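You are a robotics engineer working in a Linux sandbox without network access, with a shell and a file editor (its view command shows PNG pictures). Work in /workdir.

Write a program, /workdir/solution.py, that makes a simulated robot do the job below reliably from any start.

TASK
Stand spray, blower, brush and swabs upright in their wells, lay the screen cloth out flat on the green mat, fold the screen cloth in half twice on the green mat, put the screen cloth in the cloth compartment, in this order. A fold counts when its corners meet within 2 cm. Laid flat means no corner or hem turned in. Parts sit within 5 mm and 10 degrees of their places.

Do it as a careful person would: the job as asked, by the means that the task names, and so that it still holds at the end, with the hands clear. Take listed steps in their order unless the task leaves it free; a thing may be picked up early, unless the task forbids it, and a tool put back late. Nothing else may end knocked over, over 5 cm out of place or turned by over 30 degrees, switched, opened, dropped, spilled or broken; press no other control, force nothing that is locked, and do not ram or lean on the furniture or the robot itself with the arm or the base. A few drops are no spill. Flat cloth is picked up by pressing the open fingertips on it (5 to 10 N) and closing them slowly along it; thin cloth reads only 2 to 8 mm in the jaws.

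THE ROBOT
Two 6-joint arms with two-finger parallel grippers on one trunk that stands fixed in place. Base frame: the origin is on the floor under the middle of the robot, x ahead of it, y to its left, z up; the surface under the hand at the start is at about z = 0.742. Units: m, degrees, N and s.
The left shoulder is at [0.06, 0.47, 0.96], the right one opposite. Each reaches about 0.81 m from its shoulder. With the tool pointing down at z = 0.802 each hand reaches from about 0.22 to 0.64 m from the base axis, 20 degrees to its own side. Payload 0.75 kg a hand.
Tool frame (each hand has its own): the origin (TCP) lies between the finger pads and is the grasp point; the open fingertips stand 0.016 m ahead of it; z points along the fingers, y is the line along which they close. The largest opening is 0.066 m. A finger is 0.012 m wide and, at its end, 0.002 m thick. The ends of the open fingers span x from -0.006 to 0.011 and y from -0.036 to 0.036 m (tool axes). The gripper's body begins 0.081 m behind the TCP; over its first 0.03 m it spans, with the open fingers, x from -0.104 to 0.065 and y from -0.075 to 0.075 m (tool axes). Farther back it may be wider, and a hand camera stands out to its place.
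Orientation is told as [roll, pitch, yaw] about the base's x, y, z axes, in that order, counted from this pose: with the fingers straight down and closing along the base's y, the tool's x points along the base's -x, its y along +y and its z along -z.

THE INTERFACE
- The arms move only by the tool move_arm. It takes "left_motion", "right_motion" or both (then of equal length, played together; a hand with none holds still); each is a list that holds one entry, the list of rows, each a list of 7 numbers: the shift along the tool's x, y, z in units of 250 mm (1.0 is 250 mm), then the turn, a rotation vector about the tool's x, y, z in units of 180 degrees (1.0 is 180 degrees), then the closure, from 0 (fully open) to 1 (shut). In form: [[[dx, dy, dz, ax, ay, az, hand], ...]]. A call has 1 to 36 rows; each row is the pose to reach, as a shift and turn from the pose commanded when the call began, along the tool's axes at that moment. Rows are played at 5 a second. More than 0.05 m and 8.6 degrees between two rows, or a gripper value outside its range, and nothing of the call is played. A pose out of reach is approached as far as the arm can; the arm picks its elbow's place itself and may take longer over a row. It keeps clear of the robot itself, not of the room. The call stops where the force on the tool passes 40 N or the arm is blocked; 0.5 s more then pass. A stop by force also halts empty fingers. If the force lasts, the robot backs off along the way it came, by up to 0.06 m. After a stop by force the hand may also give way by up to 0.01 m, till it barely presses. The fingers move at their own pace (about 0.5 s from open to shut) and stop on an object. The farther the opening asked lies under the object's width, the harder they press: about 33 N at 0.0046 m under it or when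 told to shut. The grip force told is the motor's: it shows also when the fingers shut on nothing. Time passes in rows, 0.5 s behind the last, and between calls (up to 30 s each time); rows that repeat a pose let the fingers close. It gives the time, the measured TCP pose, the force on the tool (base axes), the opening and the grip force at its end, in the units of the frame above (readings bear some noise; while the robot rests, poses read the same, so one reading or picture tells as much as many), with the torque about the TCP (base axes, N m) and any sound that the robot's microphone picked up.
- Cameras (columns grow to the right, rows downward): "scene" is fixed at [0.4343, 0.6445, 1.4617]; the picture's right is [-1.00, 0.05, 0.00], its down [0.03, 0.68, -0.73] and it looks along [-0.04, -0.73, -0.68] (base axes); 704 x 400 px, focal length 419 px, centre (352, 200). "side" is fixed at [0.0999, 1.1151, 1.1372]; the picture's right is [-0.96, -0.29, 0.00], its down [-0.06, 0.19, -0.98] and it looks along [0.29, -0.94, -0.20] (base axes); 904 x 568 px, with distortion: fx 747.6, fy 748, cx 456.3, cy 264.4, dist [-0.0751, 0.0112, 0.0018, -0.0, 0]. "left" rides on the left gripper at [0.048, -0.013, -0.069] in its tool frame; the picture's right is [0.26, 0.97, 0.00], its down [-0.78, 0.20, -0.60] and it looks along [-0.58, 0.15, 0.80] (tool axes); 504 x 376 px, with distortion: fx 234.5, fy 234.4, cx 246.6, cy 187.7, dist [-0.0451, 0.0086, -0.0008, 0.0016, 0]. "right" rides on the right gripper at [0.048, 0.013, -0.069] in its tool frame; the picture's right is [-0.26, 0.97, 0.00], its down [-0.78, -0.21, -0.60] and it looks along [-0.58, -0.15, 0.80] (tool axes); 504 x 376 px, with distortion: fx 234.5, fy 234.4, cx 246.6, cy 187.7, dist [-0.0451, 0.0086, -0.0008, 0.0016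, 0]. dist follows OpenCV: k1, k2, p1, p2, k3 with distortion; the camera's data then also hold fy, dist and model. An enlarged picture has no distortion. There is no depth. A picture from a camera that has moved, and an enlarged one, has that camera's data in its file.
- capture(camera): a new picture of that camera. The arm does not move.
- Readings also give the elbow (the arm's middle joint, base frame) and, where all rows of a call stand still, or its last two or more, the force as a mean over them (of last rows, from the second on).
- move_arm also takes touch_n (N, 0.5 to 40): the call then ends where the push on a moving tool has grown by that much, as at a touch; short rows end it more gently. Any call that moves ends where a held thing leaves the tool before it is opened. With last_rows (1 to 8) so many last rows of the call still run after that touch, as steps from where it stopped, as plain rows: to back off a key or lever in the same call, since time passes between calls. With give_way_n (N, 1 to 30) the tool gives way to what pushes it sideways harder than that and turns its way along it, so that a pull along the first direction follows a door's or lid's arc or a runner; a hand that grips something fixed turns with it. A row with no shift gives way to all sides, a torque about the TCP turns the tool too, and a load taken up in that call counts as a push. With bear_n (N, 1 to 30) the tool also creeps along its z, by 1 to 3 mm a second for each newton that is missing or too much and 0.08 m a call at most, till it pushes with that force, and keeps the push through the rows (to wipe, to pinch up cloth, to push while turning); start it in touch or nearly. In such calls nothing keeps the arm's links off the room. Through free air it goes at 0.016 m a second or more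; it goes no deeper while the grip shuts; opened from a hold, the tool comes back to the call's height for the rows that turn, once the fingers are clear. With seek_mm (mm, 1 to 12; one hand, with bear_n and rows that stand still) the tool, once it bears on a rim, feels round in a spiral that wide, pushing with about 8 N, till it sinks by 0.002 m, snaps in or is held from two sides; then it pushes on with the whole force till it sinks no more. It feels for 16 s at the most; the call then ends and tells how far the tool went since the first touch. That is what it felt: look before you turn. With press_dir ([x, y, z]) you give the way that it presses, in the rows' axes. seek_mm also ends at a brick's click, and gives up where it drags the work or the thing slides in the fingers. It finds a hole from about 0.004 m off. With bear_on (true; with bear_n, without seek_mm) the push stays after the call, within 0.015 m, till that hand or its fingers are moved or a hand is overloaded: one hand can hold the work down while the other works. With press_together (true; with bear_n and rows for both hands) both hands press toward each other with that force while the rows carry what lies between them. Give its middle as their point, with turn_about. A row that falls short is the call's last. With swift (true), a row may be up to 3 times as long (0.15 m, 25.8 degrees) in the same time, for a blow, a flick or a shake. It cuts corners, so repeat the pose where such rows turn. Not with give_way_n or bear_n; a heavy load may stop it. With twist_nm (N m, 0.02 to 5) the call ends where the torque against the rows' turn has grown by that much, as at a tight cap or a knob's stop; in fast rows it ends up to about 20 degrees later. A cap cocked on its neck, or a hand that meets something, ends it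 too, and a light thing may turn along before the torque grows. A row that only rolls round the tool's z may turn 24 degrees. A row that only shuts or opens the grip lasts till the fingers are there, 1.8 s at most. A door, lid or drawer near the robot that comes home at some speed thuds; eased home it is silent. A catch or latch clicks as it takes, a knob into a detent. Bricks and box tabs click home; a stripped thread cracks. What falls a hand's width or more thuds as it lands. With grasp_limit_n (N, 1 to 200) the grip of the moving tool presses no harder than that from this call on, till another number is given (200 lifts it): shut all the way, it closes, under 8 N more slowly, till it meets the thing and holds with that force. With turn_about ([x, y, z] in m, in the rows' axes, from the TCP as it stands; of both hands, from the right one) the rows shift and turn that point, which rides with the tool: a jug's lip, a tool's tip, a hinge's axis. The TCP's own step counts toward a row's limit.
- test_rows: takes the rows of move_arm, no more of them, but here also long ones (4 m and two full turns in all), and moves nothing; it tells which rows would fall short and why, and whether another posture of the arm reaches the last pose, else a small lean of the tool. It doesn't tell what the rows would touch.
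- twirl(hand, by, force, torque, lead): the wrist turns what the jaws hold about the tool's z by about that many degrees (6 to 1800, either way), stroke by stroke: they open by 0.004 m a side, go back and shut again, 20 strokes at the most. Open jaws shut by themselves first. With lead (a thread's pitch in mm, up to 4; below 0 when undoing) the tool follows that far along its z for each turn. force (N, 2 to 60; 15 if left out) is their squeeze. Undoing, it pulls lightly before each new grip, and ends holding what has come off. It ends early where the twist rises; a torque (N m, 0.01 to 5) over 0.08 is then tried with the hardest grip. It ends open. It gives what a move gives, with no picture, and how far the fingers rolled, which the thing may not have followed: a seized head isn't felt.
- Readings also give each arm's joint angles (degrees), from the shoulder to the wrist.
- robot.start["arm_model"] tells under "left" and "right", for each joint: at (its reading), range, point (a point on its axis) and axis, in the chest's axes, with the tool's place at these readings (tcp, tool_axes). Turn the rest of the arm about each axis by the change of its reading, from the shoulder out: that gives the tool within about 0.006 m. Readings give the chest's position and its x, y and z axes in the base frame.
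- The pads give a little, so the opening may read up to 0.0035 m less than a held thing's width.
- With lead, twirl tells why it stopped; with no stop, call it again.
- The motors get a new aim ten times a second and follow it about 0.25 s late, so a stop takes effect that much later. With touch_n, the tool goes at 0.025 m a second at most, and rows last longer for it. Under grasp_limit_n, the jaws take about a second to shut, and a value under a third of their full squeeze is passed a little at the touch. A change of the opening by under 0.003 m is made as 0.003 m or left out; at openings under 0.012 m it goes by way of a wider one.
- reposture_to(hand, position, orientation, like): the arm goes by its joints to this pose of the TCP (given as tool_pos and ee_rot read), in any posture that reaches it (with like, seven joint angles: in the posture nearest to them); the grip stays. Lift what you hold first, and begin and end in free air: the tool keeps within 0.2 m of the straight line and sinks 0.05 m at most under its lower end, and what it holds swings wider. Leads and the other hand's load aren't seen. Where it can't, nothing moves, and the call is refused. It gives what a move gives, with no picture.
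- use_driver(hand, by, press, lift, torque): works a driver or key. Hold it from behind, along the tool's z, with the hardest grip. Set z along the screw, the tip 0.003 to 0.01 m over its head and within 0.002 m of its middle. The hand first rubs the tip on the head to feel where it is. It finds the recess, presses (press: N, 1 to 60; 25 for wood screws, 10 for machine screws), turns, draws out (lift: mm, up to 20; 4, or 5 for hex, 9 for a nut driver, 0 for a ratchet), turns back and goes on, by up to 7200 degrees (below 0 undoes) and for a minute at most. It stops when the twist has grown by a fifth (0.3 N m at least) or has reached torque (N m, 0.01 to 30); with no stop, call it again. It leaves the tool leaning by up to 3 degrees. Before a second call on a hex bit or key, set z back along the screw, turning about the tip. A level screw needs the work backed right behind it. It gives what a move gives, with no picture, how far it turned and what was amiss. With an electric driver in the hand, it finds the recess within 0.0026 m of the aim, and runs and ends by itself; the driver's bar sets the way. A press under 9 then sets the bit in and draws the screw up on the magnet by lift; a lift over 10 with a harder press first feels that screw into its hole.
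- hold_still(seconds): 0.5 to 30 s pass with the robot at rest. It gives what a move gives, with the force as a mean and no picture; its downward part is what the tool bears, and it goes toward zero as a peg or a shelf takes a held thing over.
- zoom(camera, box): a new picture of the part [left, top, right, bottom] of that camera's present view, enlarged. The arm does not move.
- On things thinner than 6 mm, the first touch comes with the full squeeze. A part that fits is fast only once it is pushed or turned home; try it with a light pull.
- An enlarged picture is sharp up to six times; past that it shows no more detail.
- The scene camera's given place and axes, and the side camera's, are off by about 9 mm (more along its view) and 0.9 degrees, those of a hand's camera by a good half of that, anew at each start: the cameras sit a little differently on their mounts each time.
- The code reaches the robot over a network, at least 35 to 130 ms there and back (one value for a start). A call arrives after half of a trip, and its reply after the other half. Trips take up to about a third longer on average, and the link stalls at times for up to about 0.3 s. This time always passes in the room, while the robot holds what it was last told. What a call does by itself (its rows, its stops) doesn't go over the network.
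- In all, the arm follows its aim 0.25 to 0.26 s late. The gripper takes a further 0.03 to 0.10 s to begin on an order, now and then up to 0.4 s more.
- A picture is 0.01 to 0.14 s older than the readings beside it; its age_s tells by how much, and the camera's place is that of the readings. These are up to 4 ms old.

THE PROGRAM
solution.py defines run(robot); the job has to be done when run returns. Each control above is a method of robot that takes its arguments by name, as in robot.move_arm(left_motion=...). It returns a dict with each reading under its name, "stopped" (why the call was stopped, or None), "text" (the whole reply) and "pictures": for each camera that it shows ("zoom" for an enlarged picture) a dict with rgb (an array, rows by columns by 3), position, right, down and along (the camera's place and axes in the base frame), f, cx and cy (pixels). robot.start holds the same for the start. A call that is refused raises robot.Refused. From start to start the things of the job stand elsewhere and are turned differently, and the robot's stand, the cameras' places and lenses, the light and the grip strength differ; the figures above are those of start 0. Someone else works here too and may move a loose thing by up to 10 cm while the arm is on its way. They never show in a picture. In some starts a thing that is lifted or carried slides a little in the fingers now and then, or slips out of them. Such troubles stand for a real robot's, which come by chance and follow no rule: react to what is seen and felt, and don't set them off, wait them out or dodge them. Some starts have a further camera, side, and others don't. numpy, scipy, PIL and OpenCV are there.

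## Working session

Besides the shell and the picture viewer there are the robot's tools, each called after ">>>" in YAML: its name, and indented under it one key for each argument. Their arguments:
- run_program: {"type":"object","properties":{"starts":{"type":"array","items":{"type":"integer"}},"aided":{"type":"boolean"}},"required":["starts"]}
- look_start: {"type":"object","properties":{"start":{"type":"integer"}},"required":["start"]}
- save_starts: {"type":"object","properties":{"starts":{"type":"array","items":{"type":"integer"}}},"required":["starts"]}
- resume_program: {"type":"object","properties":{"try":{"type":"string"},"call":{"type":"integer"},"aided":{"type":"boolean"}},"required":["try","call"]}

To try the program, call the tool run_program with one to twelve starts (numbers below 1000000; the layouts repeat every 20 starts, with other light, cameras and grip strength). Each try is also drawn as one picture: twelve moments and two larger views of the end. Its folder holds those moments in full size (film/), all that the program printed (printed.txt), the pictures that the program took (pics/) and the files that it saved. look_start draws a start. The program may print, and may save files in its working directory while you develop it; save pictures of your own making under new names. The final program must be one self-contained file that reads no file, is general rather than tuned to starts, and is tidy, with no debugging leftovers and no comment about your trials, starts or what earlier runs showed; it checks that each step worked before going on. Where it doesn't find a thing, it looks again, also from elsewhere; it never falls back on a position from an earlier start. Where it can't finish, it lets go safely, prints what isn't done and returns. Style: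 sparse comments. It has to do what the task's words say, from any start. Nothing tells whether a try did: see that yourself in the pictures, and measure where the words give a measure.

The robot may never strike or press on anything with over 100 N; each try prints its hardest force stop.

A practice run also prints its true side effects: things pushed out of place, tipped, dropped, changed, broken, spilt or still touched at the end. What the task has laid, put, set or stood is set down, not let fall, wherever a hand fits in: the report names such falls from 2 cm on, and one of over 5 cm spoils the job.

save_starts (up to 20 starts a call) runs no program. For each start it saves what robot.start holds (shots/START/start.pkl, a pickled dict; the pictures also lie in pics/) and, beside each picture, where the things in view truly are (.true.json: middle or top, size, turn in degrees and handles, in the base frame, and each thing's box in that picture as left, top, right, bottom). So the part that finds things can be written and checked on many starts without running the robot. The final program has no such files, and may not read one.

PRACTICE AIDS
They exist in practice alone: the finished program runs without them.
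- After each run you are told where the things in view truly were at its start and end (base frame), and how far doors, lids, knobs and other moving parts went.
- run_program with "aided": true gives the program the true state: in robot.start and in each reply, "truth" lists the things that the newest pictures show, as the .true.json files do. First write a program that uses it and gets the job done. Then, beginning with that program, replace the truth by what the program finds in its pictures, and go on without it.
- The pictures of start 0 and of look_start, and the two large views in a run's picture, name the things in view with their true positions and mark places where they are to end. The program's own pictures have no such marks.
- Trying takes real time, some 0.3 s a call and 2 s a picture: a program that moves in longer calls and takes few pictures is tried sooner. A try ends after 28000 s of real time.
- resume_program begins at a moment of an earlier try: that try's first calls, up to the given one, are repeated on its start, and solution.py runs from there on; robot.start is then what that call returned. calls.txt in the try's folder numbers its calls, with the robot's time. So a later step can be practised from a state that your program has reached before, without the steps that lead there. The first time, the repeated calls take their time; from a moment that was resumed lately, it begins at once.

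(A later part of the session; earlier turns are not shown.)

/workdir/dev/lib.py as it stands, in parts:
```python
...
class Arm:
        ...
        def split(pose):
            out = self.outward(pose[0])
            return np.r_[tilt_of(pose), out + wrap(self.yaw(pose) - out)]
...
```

>>> run_program:
  starts: [156,157,158,159,160,161,162,163,164,165,166,167]

```text
start 156: the program ran to its end; ended at 803 s after 454 calls; force stops 0; side effects: none; picture: runs/131_start156/film.png
truly, at the start (base frame, m): spray bottle middle [0.736, 0.25, 0.799], turned -87.0 degrees; air blower middle [0.589, 0.171, 0.802], turned 60.0 degrees; dust brush middle [0.507, 0.137, 0.795], turned -65.0 degrees; swab tube middle [0.471, 0.218, 0.784], turned 90.0 degrees; screen cloth middle [0.407, 0.225, 0.757], its own corners [[0.377, 0.339, 0.741], [0.376, 0.222, 0.741], [0.498, 0.144, 0.764], [0.323, 0.224, 0.741]], 26% lying open; green mat top [0.46, -0.12, 0.742], turned 90.0 degrees; cloth compartment top [0.386, -0.455, 0.744], turned -90.0 degrees; network lead middle [0.376, 0.45, 0.743]; network plug middle [0.512, 0.421, 0.747], turned -90.0 degrees; network plug middle [0.512, 0.479, 0.747], turned -90.0 degrees
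truly, at the end (base frame, m): spray bottle middle [0.521, -0.38, 0.803], turned -97.0 degrees; air blower middle [0.519, -0.437, 0.806], turned 94.0 degrees; dust brush middle [0.52, -0.489, 0.799], turned -117.0 degrees; swab tube middle [0.52, -0.533, 0.788], turned 152.0 degrees; screen cloth middle [0.387, -0.454, 0.749], its own corners [[0.454, -0.385, 0.745], [0.448, -0.384, 0.761], [0.454, -0.385, 0.754], [0.454, -0.386, 0.752]], 25% lying open; green mat top [0.46, -0.12, 0.742], turned 90.0 degrees; cloth compartment top [0.386, -0.455, 0.744], turned -90.0 degrees; network lead middle [0.376, 0.45, 0.743]; kit case middle [0.42, -0.455, 0.754], turned -90.0 degrees; network plug middle [0.512, 0.479, 0.747], turned -90.0 degrees; network plug middle [0.512, 0.421, 0.747], turned -90.0 degrees
The kit is packed.

start 157: the program ran to its end; ended at 1661 s after 929 calls; force stops 1, the hardest at 41 N; side effects: none; picture: runs/131_start157/film.png
truly, at the start (base frame, m): spray bottle middle [0.646, 0.205, 0.799], turned -66.0 degrees; air blower middle [0.552, 0.247, 0.802], turned -117.0 degrees; dust brush middle [0.5, 0.131, 0.795], turned -88.0 degrees; swab tube middle [0.588, 0.377, 0.784], turned 38.0 degrees; screen cloth middle [0.372, 0.135, 0.764], its own corners [[0.331, 0.237, 0.741], [0.36, 0.126, 0.741], [0.465, 0.096, 0.748], [0.306, 0.131, 0.741]], 18% lying open; green mat top [0.46, -0.12, 0.742], turned 90.0 degrees; cloth compartment top [0.386, -0.455, 0.744], turned -90.0 degrees; sound lead middle [0.376, 0.575, 0.743]; video plug middle [0.511, 0.671, 0.746], turned -90.0 degrees; sound plug middle [0.513, 0.604, 0.745], turned -90.0 degrees; sound plug middle [0.513, 0.546, 0.745], turned -90.0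 degrees; network lead middle [0.376, 0.45, 0.743]; network plug middle [0.512, 0.479, 0.747], turned -90.0 degrees
truly, at the end (base frame, m): spray bottle middle [0.522, -0.379, 0.803], turned 175.0 degrees; air blower middle [0.523, -0.436, 0.806], turned -149.0 degrees; dust brush middle [0.522, -0.49, 0.799], turned -106.0 degrees; swab tube middle [0.523, -0.534, 0.788], turned -69.0 degrees; screen cloth middle [0.379, -0.395, 0.764], its own corners [[0.428, -0.347, 0.761], [0.462, -0.357, 0.763], [0.449, -0.373, 0.746], [0.4, -0.335, 0.749]], 22% lying open; green mat top [0.46, -0.12, 0.742], turned 90.0 degrees; cloth compartment top [0.386, -0.455, 0.744], turned -90.0 degrees; sound lead middle [0.376, 0.575, 0.743]; network lead middle [0.376, 0.45, 0.743]; kit case middle [0.42, -0.455, 0.754], turned -90.0 degrees; sound plug middle [0.513, 0.546, 0.745], turned -90.0 degrees; network plug middle [0.512, 0.479, 0.747], turned -90.0 degrees; sound plug middle [0.513, 0.604, 0.745], turned -90.0 degrees; network plug middle [0.512, 0.421, 0.747], turned -90.0 degrees; video plug middle [0.511, 0.671, 0.746], turned -90.0 degrees
The kit is packed.

start 158: the program ran to its end; ended at 925 s after 530 calls; force stops 0; side effects: none; picture: runs/131_start158/film.png
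truly, at the start (base frame, m): spray bottle middle [0.699, 0.271, 0.799], turned -153.0 degrees; air blower middle [0.529, 0.188, 0.802], turned -11.0 degrees; dust brush middle [0.552, 0.114, 0.795], turned -79.0 degrees; swab tube middle [0.496, 0.313, 0.784], turned 0.0 degrees; screen cloth middle [0.332, 0.182, 0.76], its own corners [[0.331, 0.285, 0.741], [0.341, 0.195, 0.741], [0.42, 0.075, 0.743], [0.243, 0.207, 0.751]], 21% lying open; green mat top [0.46, -0.12, 0.742], turned 90.0 degrees; cloth compartment top [0.386, -0.455, 0.744], turned -90.0 degrees; sound lead middle [0.376, 0.575, 0.743]; video plug middle [0.511, 0.671, 0.746], turned -90.0 degrees; sound plug middle [0.513, 0.604, 0.745], turned -90.0 degrees; sound plug middle [0.513, 0.546, 0.745], turned -90.0 degrees; network lead middle [0.376, 0.45, 0.743]; network plug middle [0.512, 0.479, 0.747], turned -90.0 degrees
truly, at the end (base frame, m): spray bottle middle [0.523, -0.379, 0.803], turned 148.0 degrees; air blower middle [0.523, -0.437, 0.806], turned -36.0 degrees; dust brush middle [0.521, -0.489, 0.799], turned -99.0 degrees; swab tube middle [0.522, -0.533, 0.788], turned -37.0 degrees; screen cloth middle [0.389, -0.429, 0.756], its own corners [[0.449, -0.383, 0.745], [0.456, -0.38, 0.746], [0.451, -0.378, 0.75], [0.421, -0.357, 0.772]], 23% lying open; green mat top [0.46, -0.12, 0.742], turned 90.0 degrees; cloth compartment top [0.386, -0.454, 0.744], turned -90.0 degrees; sound lead middle [0.376, 0.575, 0.743]; network lead middle [0.376, 0.45, 0.743]; kit case middle [0.42, -0.455, 0.754], turned -90.0 degrees; sound plug middle [0.513, 0.546, 0.745], turned -90.0 degrees; network plug middle [0.512, 0.479, 0.747], turned -90.0 degrees; sound plug middle [0.513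, 0.604, 0.745], turned -90.0 degrees; network plug middle [0.512, 0.421, 0.747], turned -90.0 degrees
Stopped: the cloth's corners stayed apart. Not done: even out its layers there.

start 159: the program ran to its end; ended at 1247 s after 729 calls; force stops 0; side effects: none; picture: runs/131_start159/film.png
truly, at the start (base frame, m): spray bottle middle [0.516, 0.181, 0.799], turned 151.0 degrees; air blower middle [0.65, 0.25, 0.802], turned -174.0 degrees; dust brush middle [0.444, 0.136, 0.795], turned -90.0 degrees; swab tube middle [0.66, 0.358, 0.784], turned 71.0 degrees; screen cloth middle [0.344, 0.152, 0.761], its own corners [[0.354, 0.266, 0.745], [0.329, 0.149, 0.741], [0.426, 0.042, 0.746], [0.322, 0.211, 0.768]], 19% lying open; green mat top [0.46, -0.12, 0.742], turned 90.0 degrees; cloth compartment top [0.386, -0.455, 0.744], turned -90.0 degrees; network lead middle [0.376, 0.45, 0.743]; network plug middle [0.512, 0.421, 0.747], turned -90.0 degrees; network plug middle [0.512, 0.479, 0.747], turned -90.0 degrees
truly, at the end (base frame, m): spray bottle middle [0.522, -0.379, 0.803], turned 157.0 degrees; air blower middle [0.52, -0.436, 0.806], turned 151.0 degrees; dust brush middle [0.52, -0.49, 0.799], turned -87.0 degrees; swab tube middle [0.523, -0.533, 0.788], turned 9.0 degrees; screen cloth middle [0.385, -0.468, 0.748], its own corners [[0.448, -0.398, 0.766], [0.45, -0.399, 0.764], [0.448, -0.393, 0.748], [0.444, -0.393, 0.745]], 26% lying open; green mat top [0.46, -0.12, 0.742], turned 90.0 degrees; cloth compartment top [0.386, -0.455, 0.744], turned -90.0 degrees; sound lead middle [0.376, 0.575, 0.743]; network lead middle [0.376, 0.45, 0.743]; kit case middle [0.42, -0.455, 0.754], turned -90.0 degrees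; sound plug middle [0.513, 0.546, 0.745], turned -90.0 degrees; network plug middle [0.512, 0.479, 0.747], turned -90.0 degrees; sound plug middle [0.513, 0.604, 0.745], turned -90.0 degrees; network plug middle [0.512, 0.421, 0.747], turned -90.0 degrees
The kit is packed.

start 160: the program ran to its end; ended at 776 s after 418 calls; force stops 1, the hardest at 40 N; side effects: none; picture: runs/131_start160/film.png
truly, at the start (base frame, m): spray bottle middle [0.667, 0.201, 0.799], turned -78.0 degrees; air blower middle [0.616, 0.314, 0.802], turned 141.0 degrees; dust brush middle [0.564, 0.133, 0.795], turned -72.0 degrees; swab tube middle [0.46, 0.172, 0.784], turned -87.0 degrees; screen cloth middle [0.347, 0.143, 0.762], its own corners [[0.318, 0.245, 0.741], [0.346, 0.139, 0.741], [0.427, 0.106, 0.752], [0.297, 0.167, 0.741]], 21% lying open; green mat top [0.46, -0.12, 0.742], turned 90.0 degrees; cloth compartment top [0.386, -0.455, 0.744], turned -90.0 degrees; network lead middle [0.376, 0.45, 0.743]; network plug middle [0.512, 0.421, 0.747], turned -90.0 degrees; network plug middle [0.512, 0.479, 0.747], turned -90.0 degrees; kit case middle [0.42, -0.455, 0.754], turned -90.0 degrees
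truly, at the end (base frame, m): spray bottle middle [0.522, -0.38, 0.803], turned -112.0 degrees; air blower middle [0.521, -0.438, 0.806], turned 100.0 degrees; dust brush middle [0.522, -0.49, 0.799], turned -66.0 degrees; swab tube middle [0.521, -0.534, 0.788], turned -106.0 degrees; screen cloth middle [0.382, -0.441, 0.751], its own corners [[0.45, -0.375, 0.746], [0.448, -0.378, 0.745], [0.412, -0.363, 0.745], [0.453, -0.371, 0.752]], 23% lying open; green mat top [0.46, -0.12, 0.742], turned 90.0 degrees; cloth compartment top [0.386, -0.455, 0.744], turned -90.0 degrees; network lead middle [0.376, 0.45, 0.743]; kit case middle [0.42, -0.455, 0.754], turned -90.0 degrees; network plug middle [0.512, 0.421, 0.747], turned -90.0 degrees
Stopped: the cloth's corners stayed apart. Not done: even out its layers there.

start 161: the program ran to its end; ended at 790 s after 453 calls; force stops 0; side effects: none; picture: runs/131_start161/film.png
truly, at the start (base frame, m): spray bottle middle [0.466, 0.31, 0.799], turned -100.0 degrees; air blower middle [0.622, 0.128, 0.802], turned -150.0 degrees; dust brush middle [0.497, 0.107, 0.795], turned -90.0 degrees; swab tube middle [0.604, 0.2, 0.784], turned 38.0 degrees; screen cloth middle [0.379, 0.17, 0.76], its own corners [[0.34, 0.275, 0.741], [0.375, 0.176, 0.741], [0.485, 0.111, 0.741], [0.295, 0.144, 0.741]], 23% lying open; green mat top [0.46, -0.17, 0.742], turned 90.0 degrees; cloth compartment top [0.386, -0.505, 0.744], turned -90.0 degrees; video plug middle [0.51, 0.621, 0.746], turned -90.0 degrees; sound plug middle [0.513, 0.554, 0.745], turned -90.0 degrees; sound lead middle [0.376, 0.525, 0.743]; sound plug middle [0.513, 0.496, 0.745], turned -90.0 degrees; network plug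 middle [0.512, 0.429, 0.747], turned -90.0 degrees; network lead middle [0.376, 0.4, 0.743]
truly, at the end (base frame, m): spray bottle middle [0.521, -0.43, 0.803], turned -136.0 degrees; air blower middle [0.523, -0.487, 0.806], turned 169.0 degrees; dust brush middle [0.522, -0.539, 0.799], turned -110.0 degrees; swab tube middle [0.523, -0.584, 0.788], turned 8.0 degrees; screen cloth middle [0.384, -0.516, 0.748], its own corners [[0.45, -0.443, 0.756], [0.448, -0.438, 0.75], [0.447, -0.439, 0.748], [0.442, -0.442, 0.746]], 26% lying open; green mat top [0.46, -0.17, 0.742], turned 90.0 degrees; cloth compartment top [0.386, -0.505, 0.744], turned -90.0 degrees; sound lead middle [0.376, 0.525, 0.743]; kit case middle [0.42, -0.505, 0.754], turned -90.0 degrees; network lead middle [0.376, 0.4, 0.743]; sound plug middle [0.513, 0.554, 0.745], turned -90.0 degrees; sound plug middle [0.513, 0.496, 0.745], turned -90.0 degrees; video plug middle [0.51, 0.621, 0.746], turned -90.0 degrees; network plug middle [0.512, 0.429, 0.747], turned -90.0 degrees; network plug middle [0.512, 0.371, 0.747], turned -90.0 degrees
The kit is packed.

start 162: the program ran to its end; ended at 820 s after 459 calls; force stops 1, the hardest at 40 N; side effects: none; picture: runs/131_start162/film.png
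truly, at the start (base frame, m): spray bottle middle [0.622, 0.301, 0.799], turned -46.0 degrees; air blower middle [0.555, 0.181, 0.802], turned -169.0 degrees; dust brush middle [0.467, 0.151, 0.795], turned -76.0 degrees; swab tube middle [0.473, 0.258, 0.784], turned -111.0 degrees; screen cloth middle [0.406, 0.124, 0.761], its own corners [[0.362, 0.217, 0.741], [0.391, 0.118, 0.741], [0.504, 0.02, 0.743], [0.357, 0.138, 0.741]], 22% lying open; green mat top [0.46, -0.12, 0.742], turned 90.0 degrees; cloth compartment top [0.386, -0.455, 0.744], turned -90.0 degrees; kit case middle [0.42, -0.455, 0.754], turned -90.0 degrees
truly, at the end (base frame, m): spray bottle middle [0.523, -0.379, 0.803], turned -86.0 degrees; air blower middle [0.52, -0.436, 0.806], turned -110.0 degrees; dust brush middle [0.523, -0.49, 0.799], turned -159.0 degrees; swab tube middle [0.523, -0.533, 0.788], turned -139.0 degrees; screen cloth middle [0.388, -0.449, 0.748], its own corners [[0.457, -0.378, 0.756], [0.448, -0.38, 0.745], [0.453, -0.378, 0.748], [0.456, -0.376, 0.751]], 26% lying open; green mat top [0.46, -0.12, 0.742], turned 90.0 degrees; cloth compartment top [0.386, -0.455, 0.744], turned -90.0 degrees; sound lead middle [0.376, 0.575, 0.743]; network lead middle [0.376, 0.45, 0.743]; kit case middle [0.42, -0.455, 0.754], turned -90.0 degrees; sound plug middle [0.513, 0.546, 0.745], turned -90.0 degrees; network plug middle [0.512, 0.479, 0.747], turned -90.0 degrees; sound plug middle [0.513, 0.604, 0.745], turned -90.0 degrees; network plug middle [0.512, 0.421, 0.747], turned -90.0 degrees; video plug middle [0.51, 0.671, 0.746], turned -90.0 degrees
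The kit is packed.

start 163: the program ran to its end; ended at 804 s after 440 calls; force stops 0; side effects: none; picture: runs/131_start163/film.png
truly, at the start (base frame, m): spray bottle middle [0.587, 0.405, 0.799], turned 30.0 degrees; air blower middle [0.556, 0.249, 0.802], turned 142.0 degrees; dust brush middle [0.546, 0.136, 0.795], turned -71.0 degrees; swab tube middle [0.594, 0.329, 0.784], turned -126.0 degrees; screen cloth middle [0.371, 0.138, 0.762], its own corners [[0.395, 0.253, 0.744], [0.358, 0.152, 0.741], [0.444, 0.033, 0.743], [0.347, 0.194, 0.773]], 19% lying open; green mat top [0.46, -0.12, 0.742], turned 90.0 degrees; cloth compartment top [0.386, -0.455, 0.744], turned -90.0 degrees; sound lead middle [0.376, 0.575, 0.743]; video plug middle [0.511, 0.671, 0.746], turned -90.0 degrees; sound plug middle [0.513, 0.604, 0.745], turned -90.0 degrees; sound plug middle [0.513, 0.546, 0.745], turned -90.0 degrees; network lead middle [0.376, 0.45, 0.743]; kit case middle [0.42, -0.455, 0.754], turned -90.0 degrees; network plug middle [0.512, 0.479, 0.747], turned -90.0 degrees
truly, at the end (base frame, m): spray bottle middle [0.522, -0.379, 0.803], turned -139.0 degrees; air blower middle [0.523, -0.436, 0.806], turned 114.0 degrees; dust brush middle [0.522, -0.489, 0.799], turned -96.0 degrees; swab tube middle [0.523, -0.532, 0.788], turned -172.0 degrees; screen cloth middle [0.388, -0.451, 0.748], its own corners [[0.451, -0.386, 0.764], [0.456, -0.38, 0.745], [0.456, -0.377, 0.747], [0.455, -0.38, 0.748]], 26% lying open; green mat top [0.46, -0.12, 0.742], turned 90.0 degrees; cloth compartment top [0.386, -0.455, 0.744], turned -90.0 degrees; sound lead middle [0.376, 0.575, 0.743]; network lead middle [0.376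, 0.45, 0.743]; kit case middle [0.42, -0.455, 0.754], turned -90.0 degrees; sound plug middle [0.513, 0.546, 0.745], turned -90.0 degrees; network plug middle [0.512, 0.479, 0.747], turned -90.0 degrees; sound plug middle [0.513, 0.604, 0.745], turned -90.0 degrees; network plug middle [0.512, 0.421, 0.747], turned -90.0 degrees; video plug middle [0.511, 0.671, 0.746], turned -90.0 degrees
The kit is packed.

start 164: the program ran to its end; ended at 874 s after 491 calls; force stops 1, the hardest at 40 N; side effects: none; picture: runs/131_start164/film.png
truly, at the start (base frame, m): spray bottle middle [0.539, 0.2, 0.799], turned 152.0 degrees; air blower middle [0.7, 0.21, 0.802], turned 141.0 degrees; dust brush middle [0.565, 0.129, 0.795], turned -95.0 degrees; swab tube middle [0.646, 0.371, 0.784], turned 161.0 degrees; screen cloth middle [0.385, 0.252, 0.762], its own corners [[0.398, 0.365, 0.745], [0.395, 0.245, 0.741], [0.474, 0.177, 0.741], [0.362, 0.299, 0.772]], 19% lying open; green mat top [0.46, -0.12, 0.742], turned 90.0 degrees; cloth compartment top [0.386, -0.455, 0.744], turned -90.0 degrees; sound lead middle [0.376, 0.575, 0.743]; video plug middle [0.51, 0.671, 0.746], turned -90.0 degrees; sound plug middle [0.513, 0.604, 0.745], turned -90.0 degrees; sound plug middle [0.513, 0.546, 0.745], turned -90.0 degrees; network lead middle [0.376, 0.45, 0.743]; kit case middle [0.42, -0.455, 0.754], turned -90.0 degrees
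truly, at the end (base frame, m): spray bottle middle [0.523, -0.38, 0.803], turned 131.0 degrees; air blower middle [0.521, -0.436, 0.806], turned 104.0 degrees; dust brush middle [0.523, -0.488, 0.799], turned -118.0 degrees; swab tube middle [0.521, -0.534, 0.788], turned 60.0 degrees; screen cloth middle [0.371, -0.405, 0.756], its own corners [[0.358, -0.321, 0.741], [0.445, -0.357, 0.745], [0.448, -0.357, 0.747], [0.45, -0.357, 0.753]], 22% lying open; green mat top [0.46, -0.12, 0.742], turned 90.0 degrees; cloth compartment top [0.386, -0.455, 0.744], turned -90.0 degrees; sound lead middle [0.376, 0.575, 0.743]; network lead middle [0.376, 0.45, 0.743]; kit case middle [0.42, -0.455, 0.754], turned -90.0 degrees; sound plug middle [0.513, 0.546, 0.745], turned -90.0 degrees; network plug middle [0.512, 0.479, 0.747], turned -90.0 degrees; sound plug middle [0.513, 0.604, 0.745], turned -90.0 degrees; network plug middle [0.512, 0.421, 0.747], turned -90.0 degrees; video plug middle [0.51, 0.671, 0.746], turned -90.0 degrees
Stopped: the cloth's corners stayed apart. Not done: even out its layers there.

start 165: the program ran to its end; ended at 810 s after 463 calls; force stops 1, the hardest at 55 N; side effects: none; picture: runs/131_start165/film.png
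truly, at the start (base frame, m): spray bottle middle [0.608, 0.289, 0.799], turned -21.0 degrees; air blower middle [0.385, 0.338, 0.802], turned -163.0 degrees; dust brush middle [0.471, 0.133, 0.795], turned -77.0 degrees; swab tube middle [0.618, 0.217, 0.784], turned -69.0 degrees; screen cloth middle [0.353, 0.117, 0.76], its own corners [[0.288, 0.214, 0.741], [0.345, 0.133, 0.741], [0.463, 0.035, 0.743], [0.346, 0.149, 0.782]], 20% lying open; green mat top [0.46, -0.12, 0.742], turned 90.0 degrees; cloth compartment top [0.386, -0.455, 0.744], turned -90.0 degrees; sound lead middle [0.376, 0.575, 0.743]; video plug middle [0.511, 0.671, 0.746], turned -90.0 degrees; sound plug middle [0.513, 0.604, 0.745], turned -90.0 degrees; sound plug middle [0.513, 0.546, 0.745], turned -90.0 degrees; network lead middle [0.376, 0.45, 0.743]; network plug middle [0.512, 0.479, 0.747], turned -90.0 degrees; network plug middle [0.512, 0.421, 0.747], turned -90.0 degrees
truly, at the end (base frame, m): spray bottle middle [0.522, -0.378, 0.803], turned -17.0 degrees; air blower middle [0.522, -0.436, 0.806], turned -152.0 degrees; dust brush middle [0.522, -0.489, 0.799], turned -79.0 degrees; swab tube middle [0.521, -0.534, 0.788], turned -75.0 degrees; screen cloth middle [0.391, -0.455, 0.749], its own corners [[0.449, -0.382, 0.745], [0.444, -0.384, 0.745], [0.457, -0.387, 0.764], [0.458, -0.386, 0.757]], 26% lying open; green mat top [0.46, -0.12, 0.742], turned 90.0 degrees; cloth compartment top [0.386, -0.455, 0.744], turned -90.0 degrees; sound lead middle [0.376, 0.575, 0.743]; network lead middle [0.376, 0.45, 0.743]; kit case middle [0.42, -0.455, 0.754], turned -90.0 degrees; sound plug middle [0.513, 0.546, 0.745], turned -90.0 degrees; network plug middle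 [0.512, 0.479, 0.747], turned -90.0 degrees; sound plug middle [0.513, 0.604, 0.745], turned -90.0 degrees; network plug middle [0.512, 0.421, 0.747], turned -90.0 degrees
The kit is packed.

start 166: the program ran to its end; ended at 932 s after 508 calls; force stops 0; side effects: none; picture: runs/131_start166/film.png
truly, at the start (base frame, m): spray bottle middle [0.511, 0.249, 0.799], turned 91.0 degrees; air blower middle [0.671, 0.176, 0.802], turned -88.0 degrees; dust brush middle [0.542, 0.131, 0.795], turned -78.0 degrees; swab tube middle [0.482, 0.164, 0.784], turned -115.0 degrees; screen cloth middle [0.394, 0.191, 0.761], its own corners [[0.369, 0.303, 0.741], [0.384, 0.193, 0.741], [0.502, 0.097, 0.755], [0.329, 0.212, 0.741]], 23% lying open; green mat top [0.46, -0.12, 0.742], turned 90.0 degrees; cloth compartment top [0.386, -0.455, 0.744], turned -90.0 degrees; sound lead middle [0.376, 0.575, 0.743]; video plug middle [0.51, 0.671, 0.746], turned -90.0 degrees; sound plug middle [0.513, 0.604, 0.745], turned -90.0 degrees; sound plug middle [0.513, 0.546, 0.745], turned -90.0 degrees; network lead middle [0.376, 0.45, 0.743]; network plug middle [0.512, 0.479, 0.747], turned -90.0 degrees
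truly, at the end (base frame, m): spray bottle middle [0.521, -0.38, 0.803], turned 62.0 degrees; air blower middle [0.521, -0.437, 0.806], turned -101.0 degrees; dust brush middle [0.521, -0.489, 0.799], turned -135.0 degrees; swab tube middle [0.522, -0.534, 0.788], turned -46.0 degrees; screen cloth middle [0.388, -0.449, 0.748], its own corners [[0.447, -0.374, 0.745], [0.454, -0.377, 0.756], [0.452, -0.37, 0.748], [0.449, -0.374, 0.747]], 26% lying open; green mat top [0.46, -0.12, 0.742], turned 90.0 degrees; cloth compartment top [0.386, -0.455, 0.744], turned -90.0 degrees; sound lead middle [0.376, 0.575, 0.743]; network lead middle [0.376, 0.45, 0.743]; kit case middle [0.42, -0.455, 0.754], turned -90.0 degrees; sound plug middle [0.513, 0.546, 0.745], turned -90.0 degrees; network plug middle [0.512, 0.479, 0.747], turned -90.0 degrees; network plug middle [0.512, 0.421, 0.747], turned -90.0 degrees
The kit is packed.

start 167: the program ran to its end; ended at 974 s after 558 calls; force stops 0; side effects: none; picture: runs/131_start167/film.png
truly, at the start (base frame, m): spray bottle middle [0.421, 0.344, 0.799], turned -60.0 degrees; air blower middle [0.539, 0.226, 0.802], turned 24.0 degrees; dust brush middle [0.641, 0.108, 0.795], turned -87.0 degrees; swab tube middle [0.662, 0.193, 0.784], turned 82.0 degrees; screen cloth middle [0.325, 0.168, 0.757], its own corners [[0.279, 0.258, 0.741], [0.33, 0.173, 0.741], [0.408, 0.109, 0.741], [0.229, 0.13, 0.741]], 26% lying open; green mat top [0.46, -0.12, 0.742], turned 90.0 degrees; cloth compartment top [0.386, -0.455, 0.744], turned -90.0 degrees; network lead middle [0.376, 0.45, 0.743]; network plug middle [0.512, 0.421, 0.747], turned -90.0 degrees
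truly, at the end (base frame, m): spray bottle middle [0.523, -0.379, 0.803], turned -98.0 degrees; air blower middle [0.523, -0.436, 0.806], turned -8.0 degrees; dust brush middle [0.521, -0.489, 0.799], turned -126.0 degrees; swab tube middle [0.522, -0.532, 0.788], turned 51.0 degrees; screen cloth middle [0.389, -0.453, 0.749], its own corners [[0.465, -0.391, 0.753], [0.439, -0.397, 0.747], [0.456, -0.383, 0.745], [0.462, -0.384, 0.751]], 27% lying open; green mat top [0.46, -0.12, 0.742], turned 90.0 degrees; cloth compartment top [0.386, -0.455, 0.744], turned -90.0 degrees; sound lead middle [0.376, 0.575, 0.743]; network lead middle [0.376, 0.45, 0.743]; kit case middle [0.42, -0.455, 0.754], turned -90.0 degrees; sound plug middle [0.513, 0.546, 0.745], turned -90.0 degrees; network plug middle [0.512, 0.479, 0.747], turned -90.0 degrees; sound plug middle [0.513, 0.604, 0.745], turned -90.0 degrees; network plug middle [0.512, 0.421, 0.747], turned -90.0 degrees; video plug middle [0.511, 0.671, 0.746], turned -90.0 degrees
The kit is packed.
```

```bash
cd /workdir; for s in 157 158 160 164 165 167; do echo $s $(ls runs/131_start$s/pics | grep -i "zoom.*png" | tail -9); done; tail -62 runs/131_start164/calls.txt | awk '{printf "%s:%s:%s ",$1,$2,$4}'; echo; cat > /tmp/z.py <<'E'
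import glob,json,cv2,numpy as np
rows=[]
for s in (157,158,160,164):
    fs=[f for f in sorted(glob.glob('/workdir/runs/131_start%d/pics/*zoom*.png'%s)) if cv2.imread(f).shape[1]==504][-6:]
    T=[]
    for f in fs:
        im=cv2.resize(cv2.imread(f),(336,250)); cv2.putText(im,'%d %s'%(s,f.split('/')[-1]),(4,16),0,.5,(255,255,255),1); T.append(im)
    rows.append(np.hstack([T[0]*0]*(6-len(T))+T))
cv2.imwrite('/tmp/z.png',np.vstack(rows))
E
timeout 60 python3 /tmp/z.py
```

```text
157 863_zoom.png 880_zoom.png 899_zoom.png 915_zoom.png 931_zoom.png 935_zoom.png 958_zoom.png 973_zoom.png 987_zoom.png
158 431_zoom.png 447_zoom.png 476_zoom.png 505_zoom.png 521_zoom.png 525_zoom.png 546_zoom.png 562_zoom.png 579_zoom.png
160 311_zoom.png 337_zoom.png 367_zoom.png 394_zoom.png 410_zoom.png 414_zoom.png 436_zoom.png 448_zoom.png 463_zoom.png
164 393_zoom.png 412_zoom.png 443_zoom.png 470_zoom.png 485_zoom.png 489_zoom.png 511_zoom.png 523_zoom.png 539_zoom.png
165 368_zoom.png 399_zoom.png 424_zoom.png 440_zoom.png 455_zoom.png 471_zoom.png 475_zoom.png 496_zoom.png 508_zoom.png
167 443_zoom.png 477_zoom.png 497_zoom.png 519_zoom.png 547_zoom.png 563_zoom.png 567_zoom.png 591_zoom.png 606_zoom.png
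430:770.5:move_arm 431:772.8:move_arm 432:775.6:move_arm 433:776.3:reposture_to 434:777.3:move_arm 435:779.1:move_arm 436:779.1:zoom 437:782.6:move_arm 438:782.7:capture 439:782.8:capture 440:782.9:zoom 441:786.8:move_arm 442:786.8:capture 443:792.1:move_arm 444:792.2:capture 445:794.2:move_arm 446:795.6:move_arm 447:796.6:move_arm 448:797.7:move_arm 449:799.9:move_arm 450:801.5:move_arm 451:803.9:move_arm 452:811.2:move_arm 453:812.5:move_arm 454:814.3:move_arm 455:815.1:reposture_to 456:816.1:move_arm 457:817.9:move_arm 458:818.0:capture 459:821.2:capture 460:823.9:move_arm 461:824.0:zoom 462:827.8:move_arm 463:829.9:move_arm 464:830.9:move_arm 465:832.5:move_arm 466:833.6:move_arm 467:835.2:move_arm 468:836.2:move_arm 469:837.9:move_arm 470:838.7:reposture_to 471:839.6:move_arm 472:843.5:move_arm 473:843.5:zoom 474:847.4:move_arm 475:849.5:move_arm 476:850.8:move_arm 477:852.0:move_arm 478:853.6:move_arm 479:854.8:move_arm 480:856.9:move_arm 481:858.1:move_arm 482:859.3:move_arm 483:860.2:move_arm 484:861.0:reposture_to 485:862.2:move_arm 486:863.2:move_arm 487:867.0:move_arm 488:867.1:zoom 489:868.9:move_arm 490:869.2:capture 491:874.4:move_arm 
```

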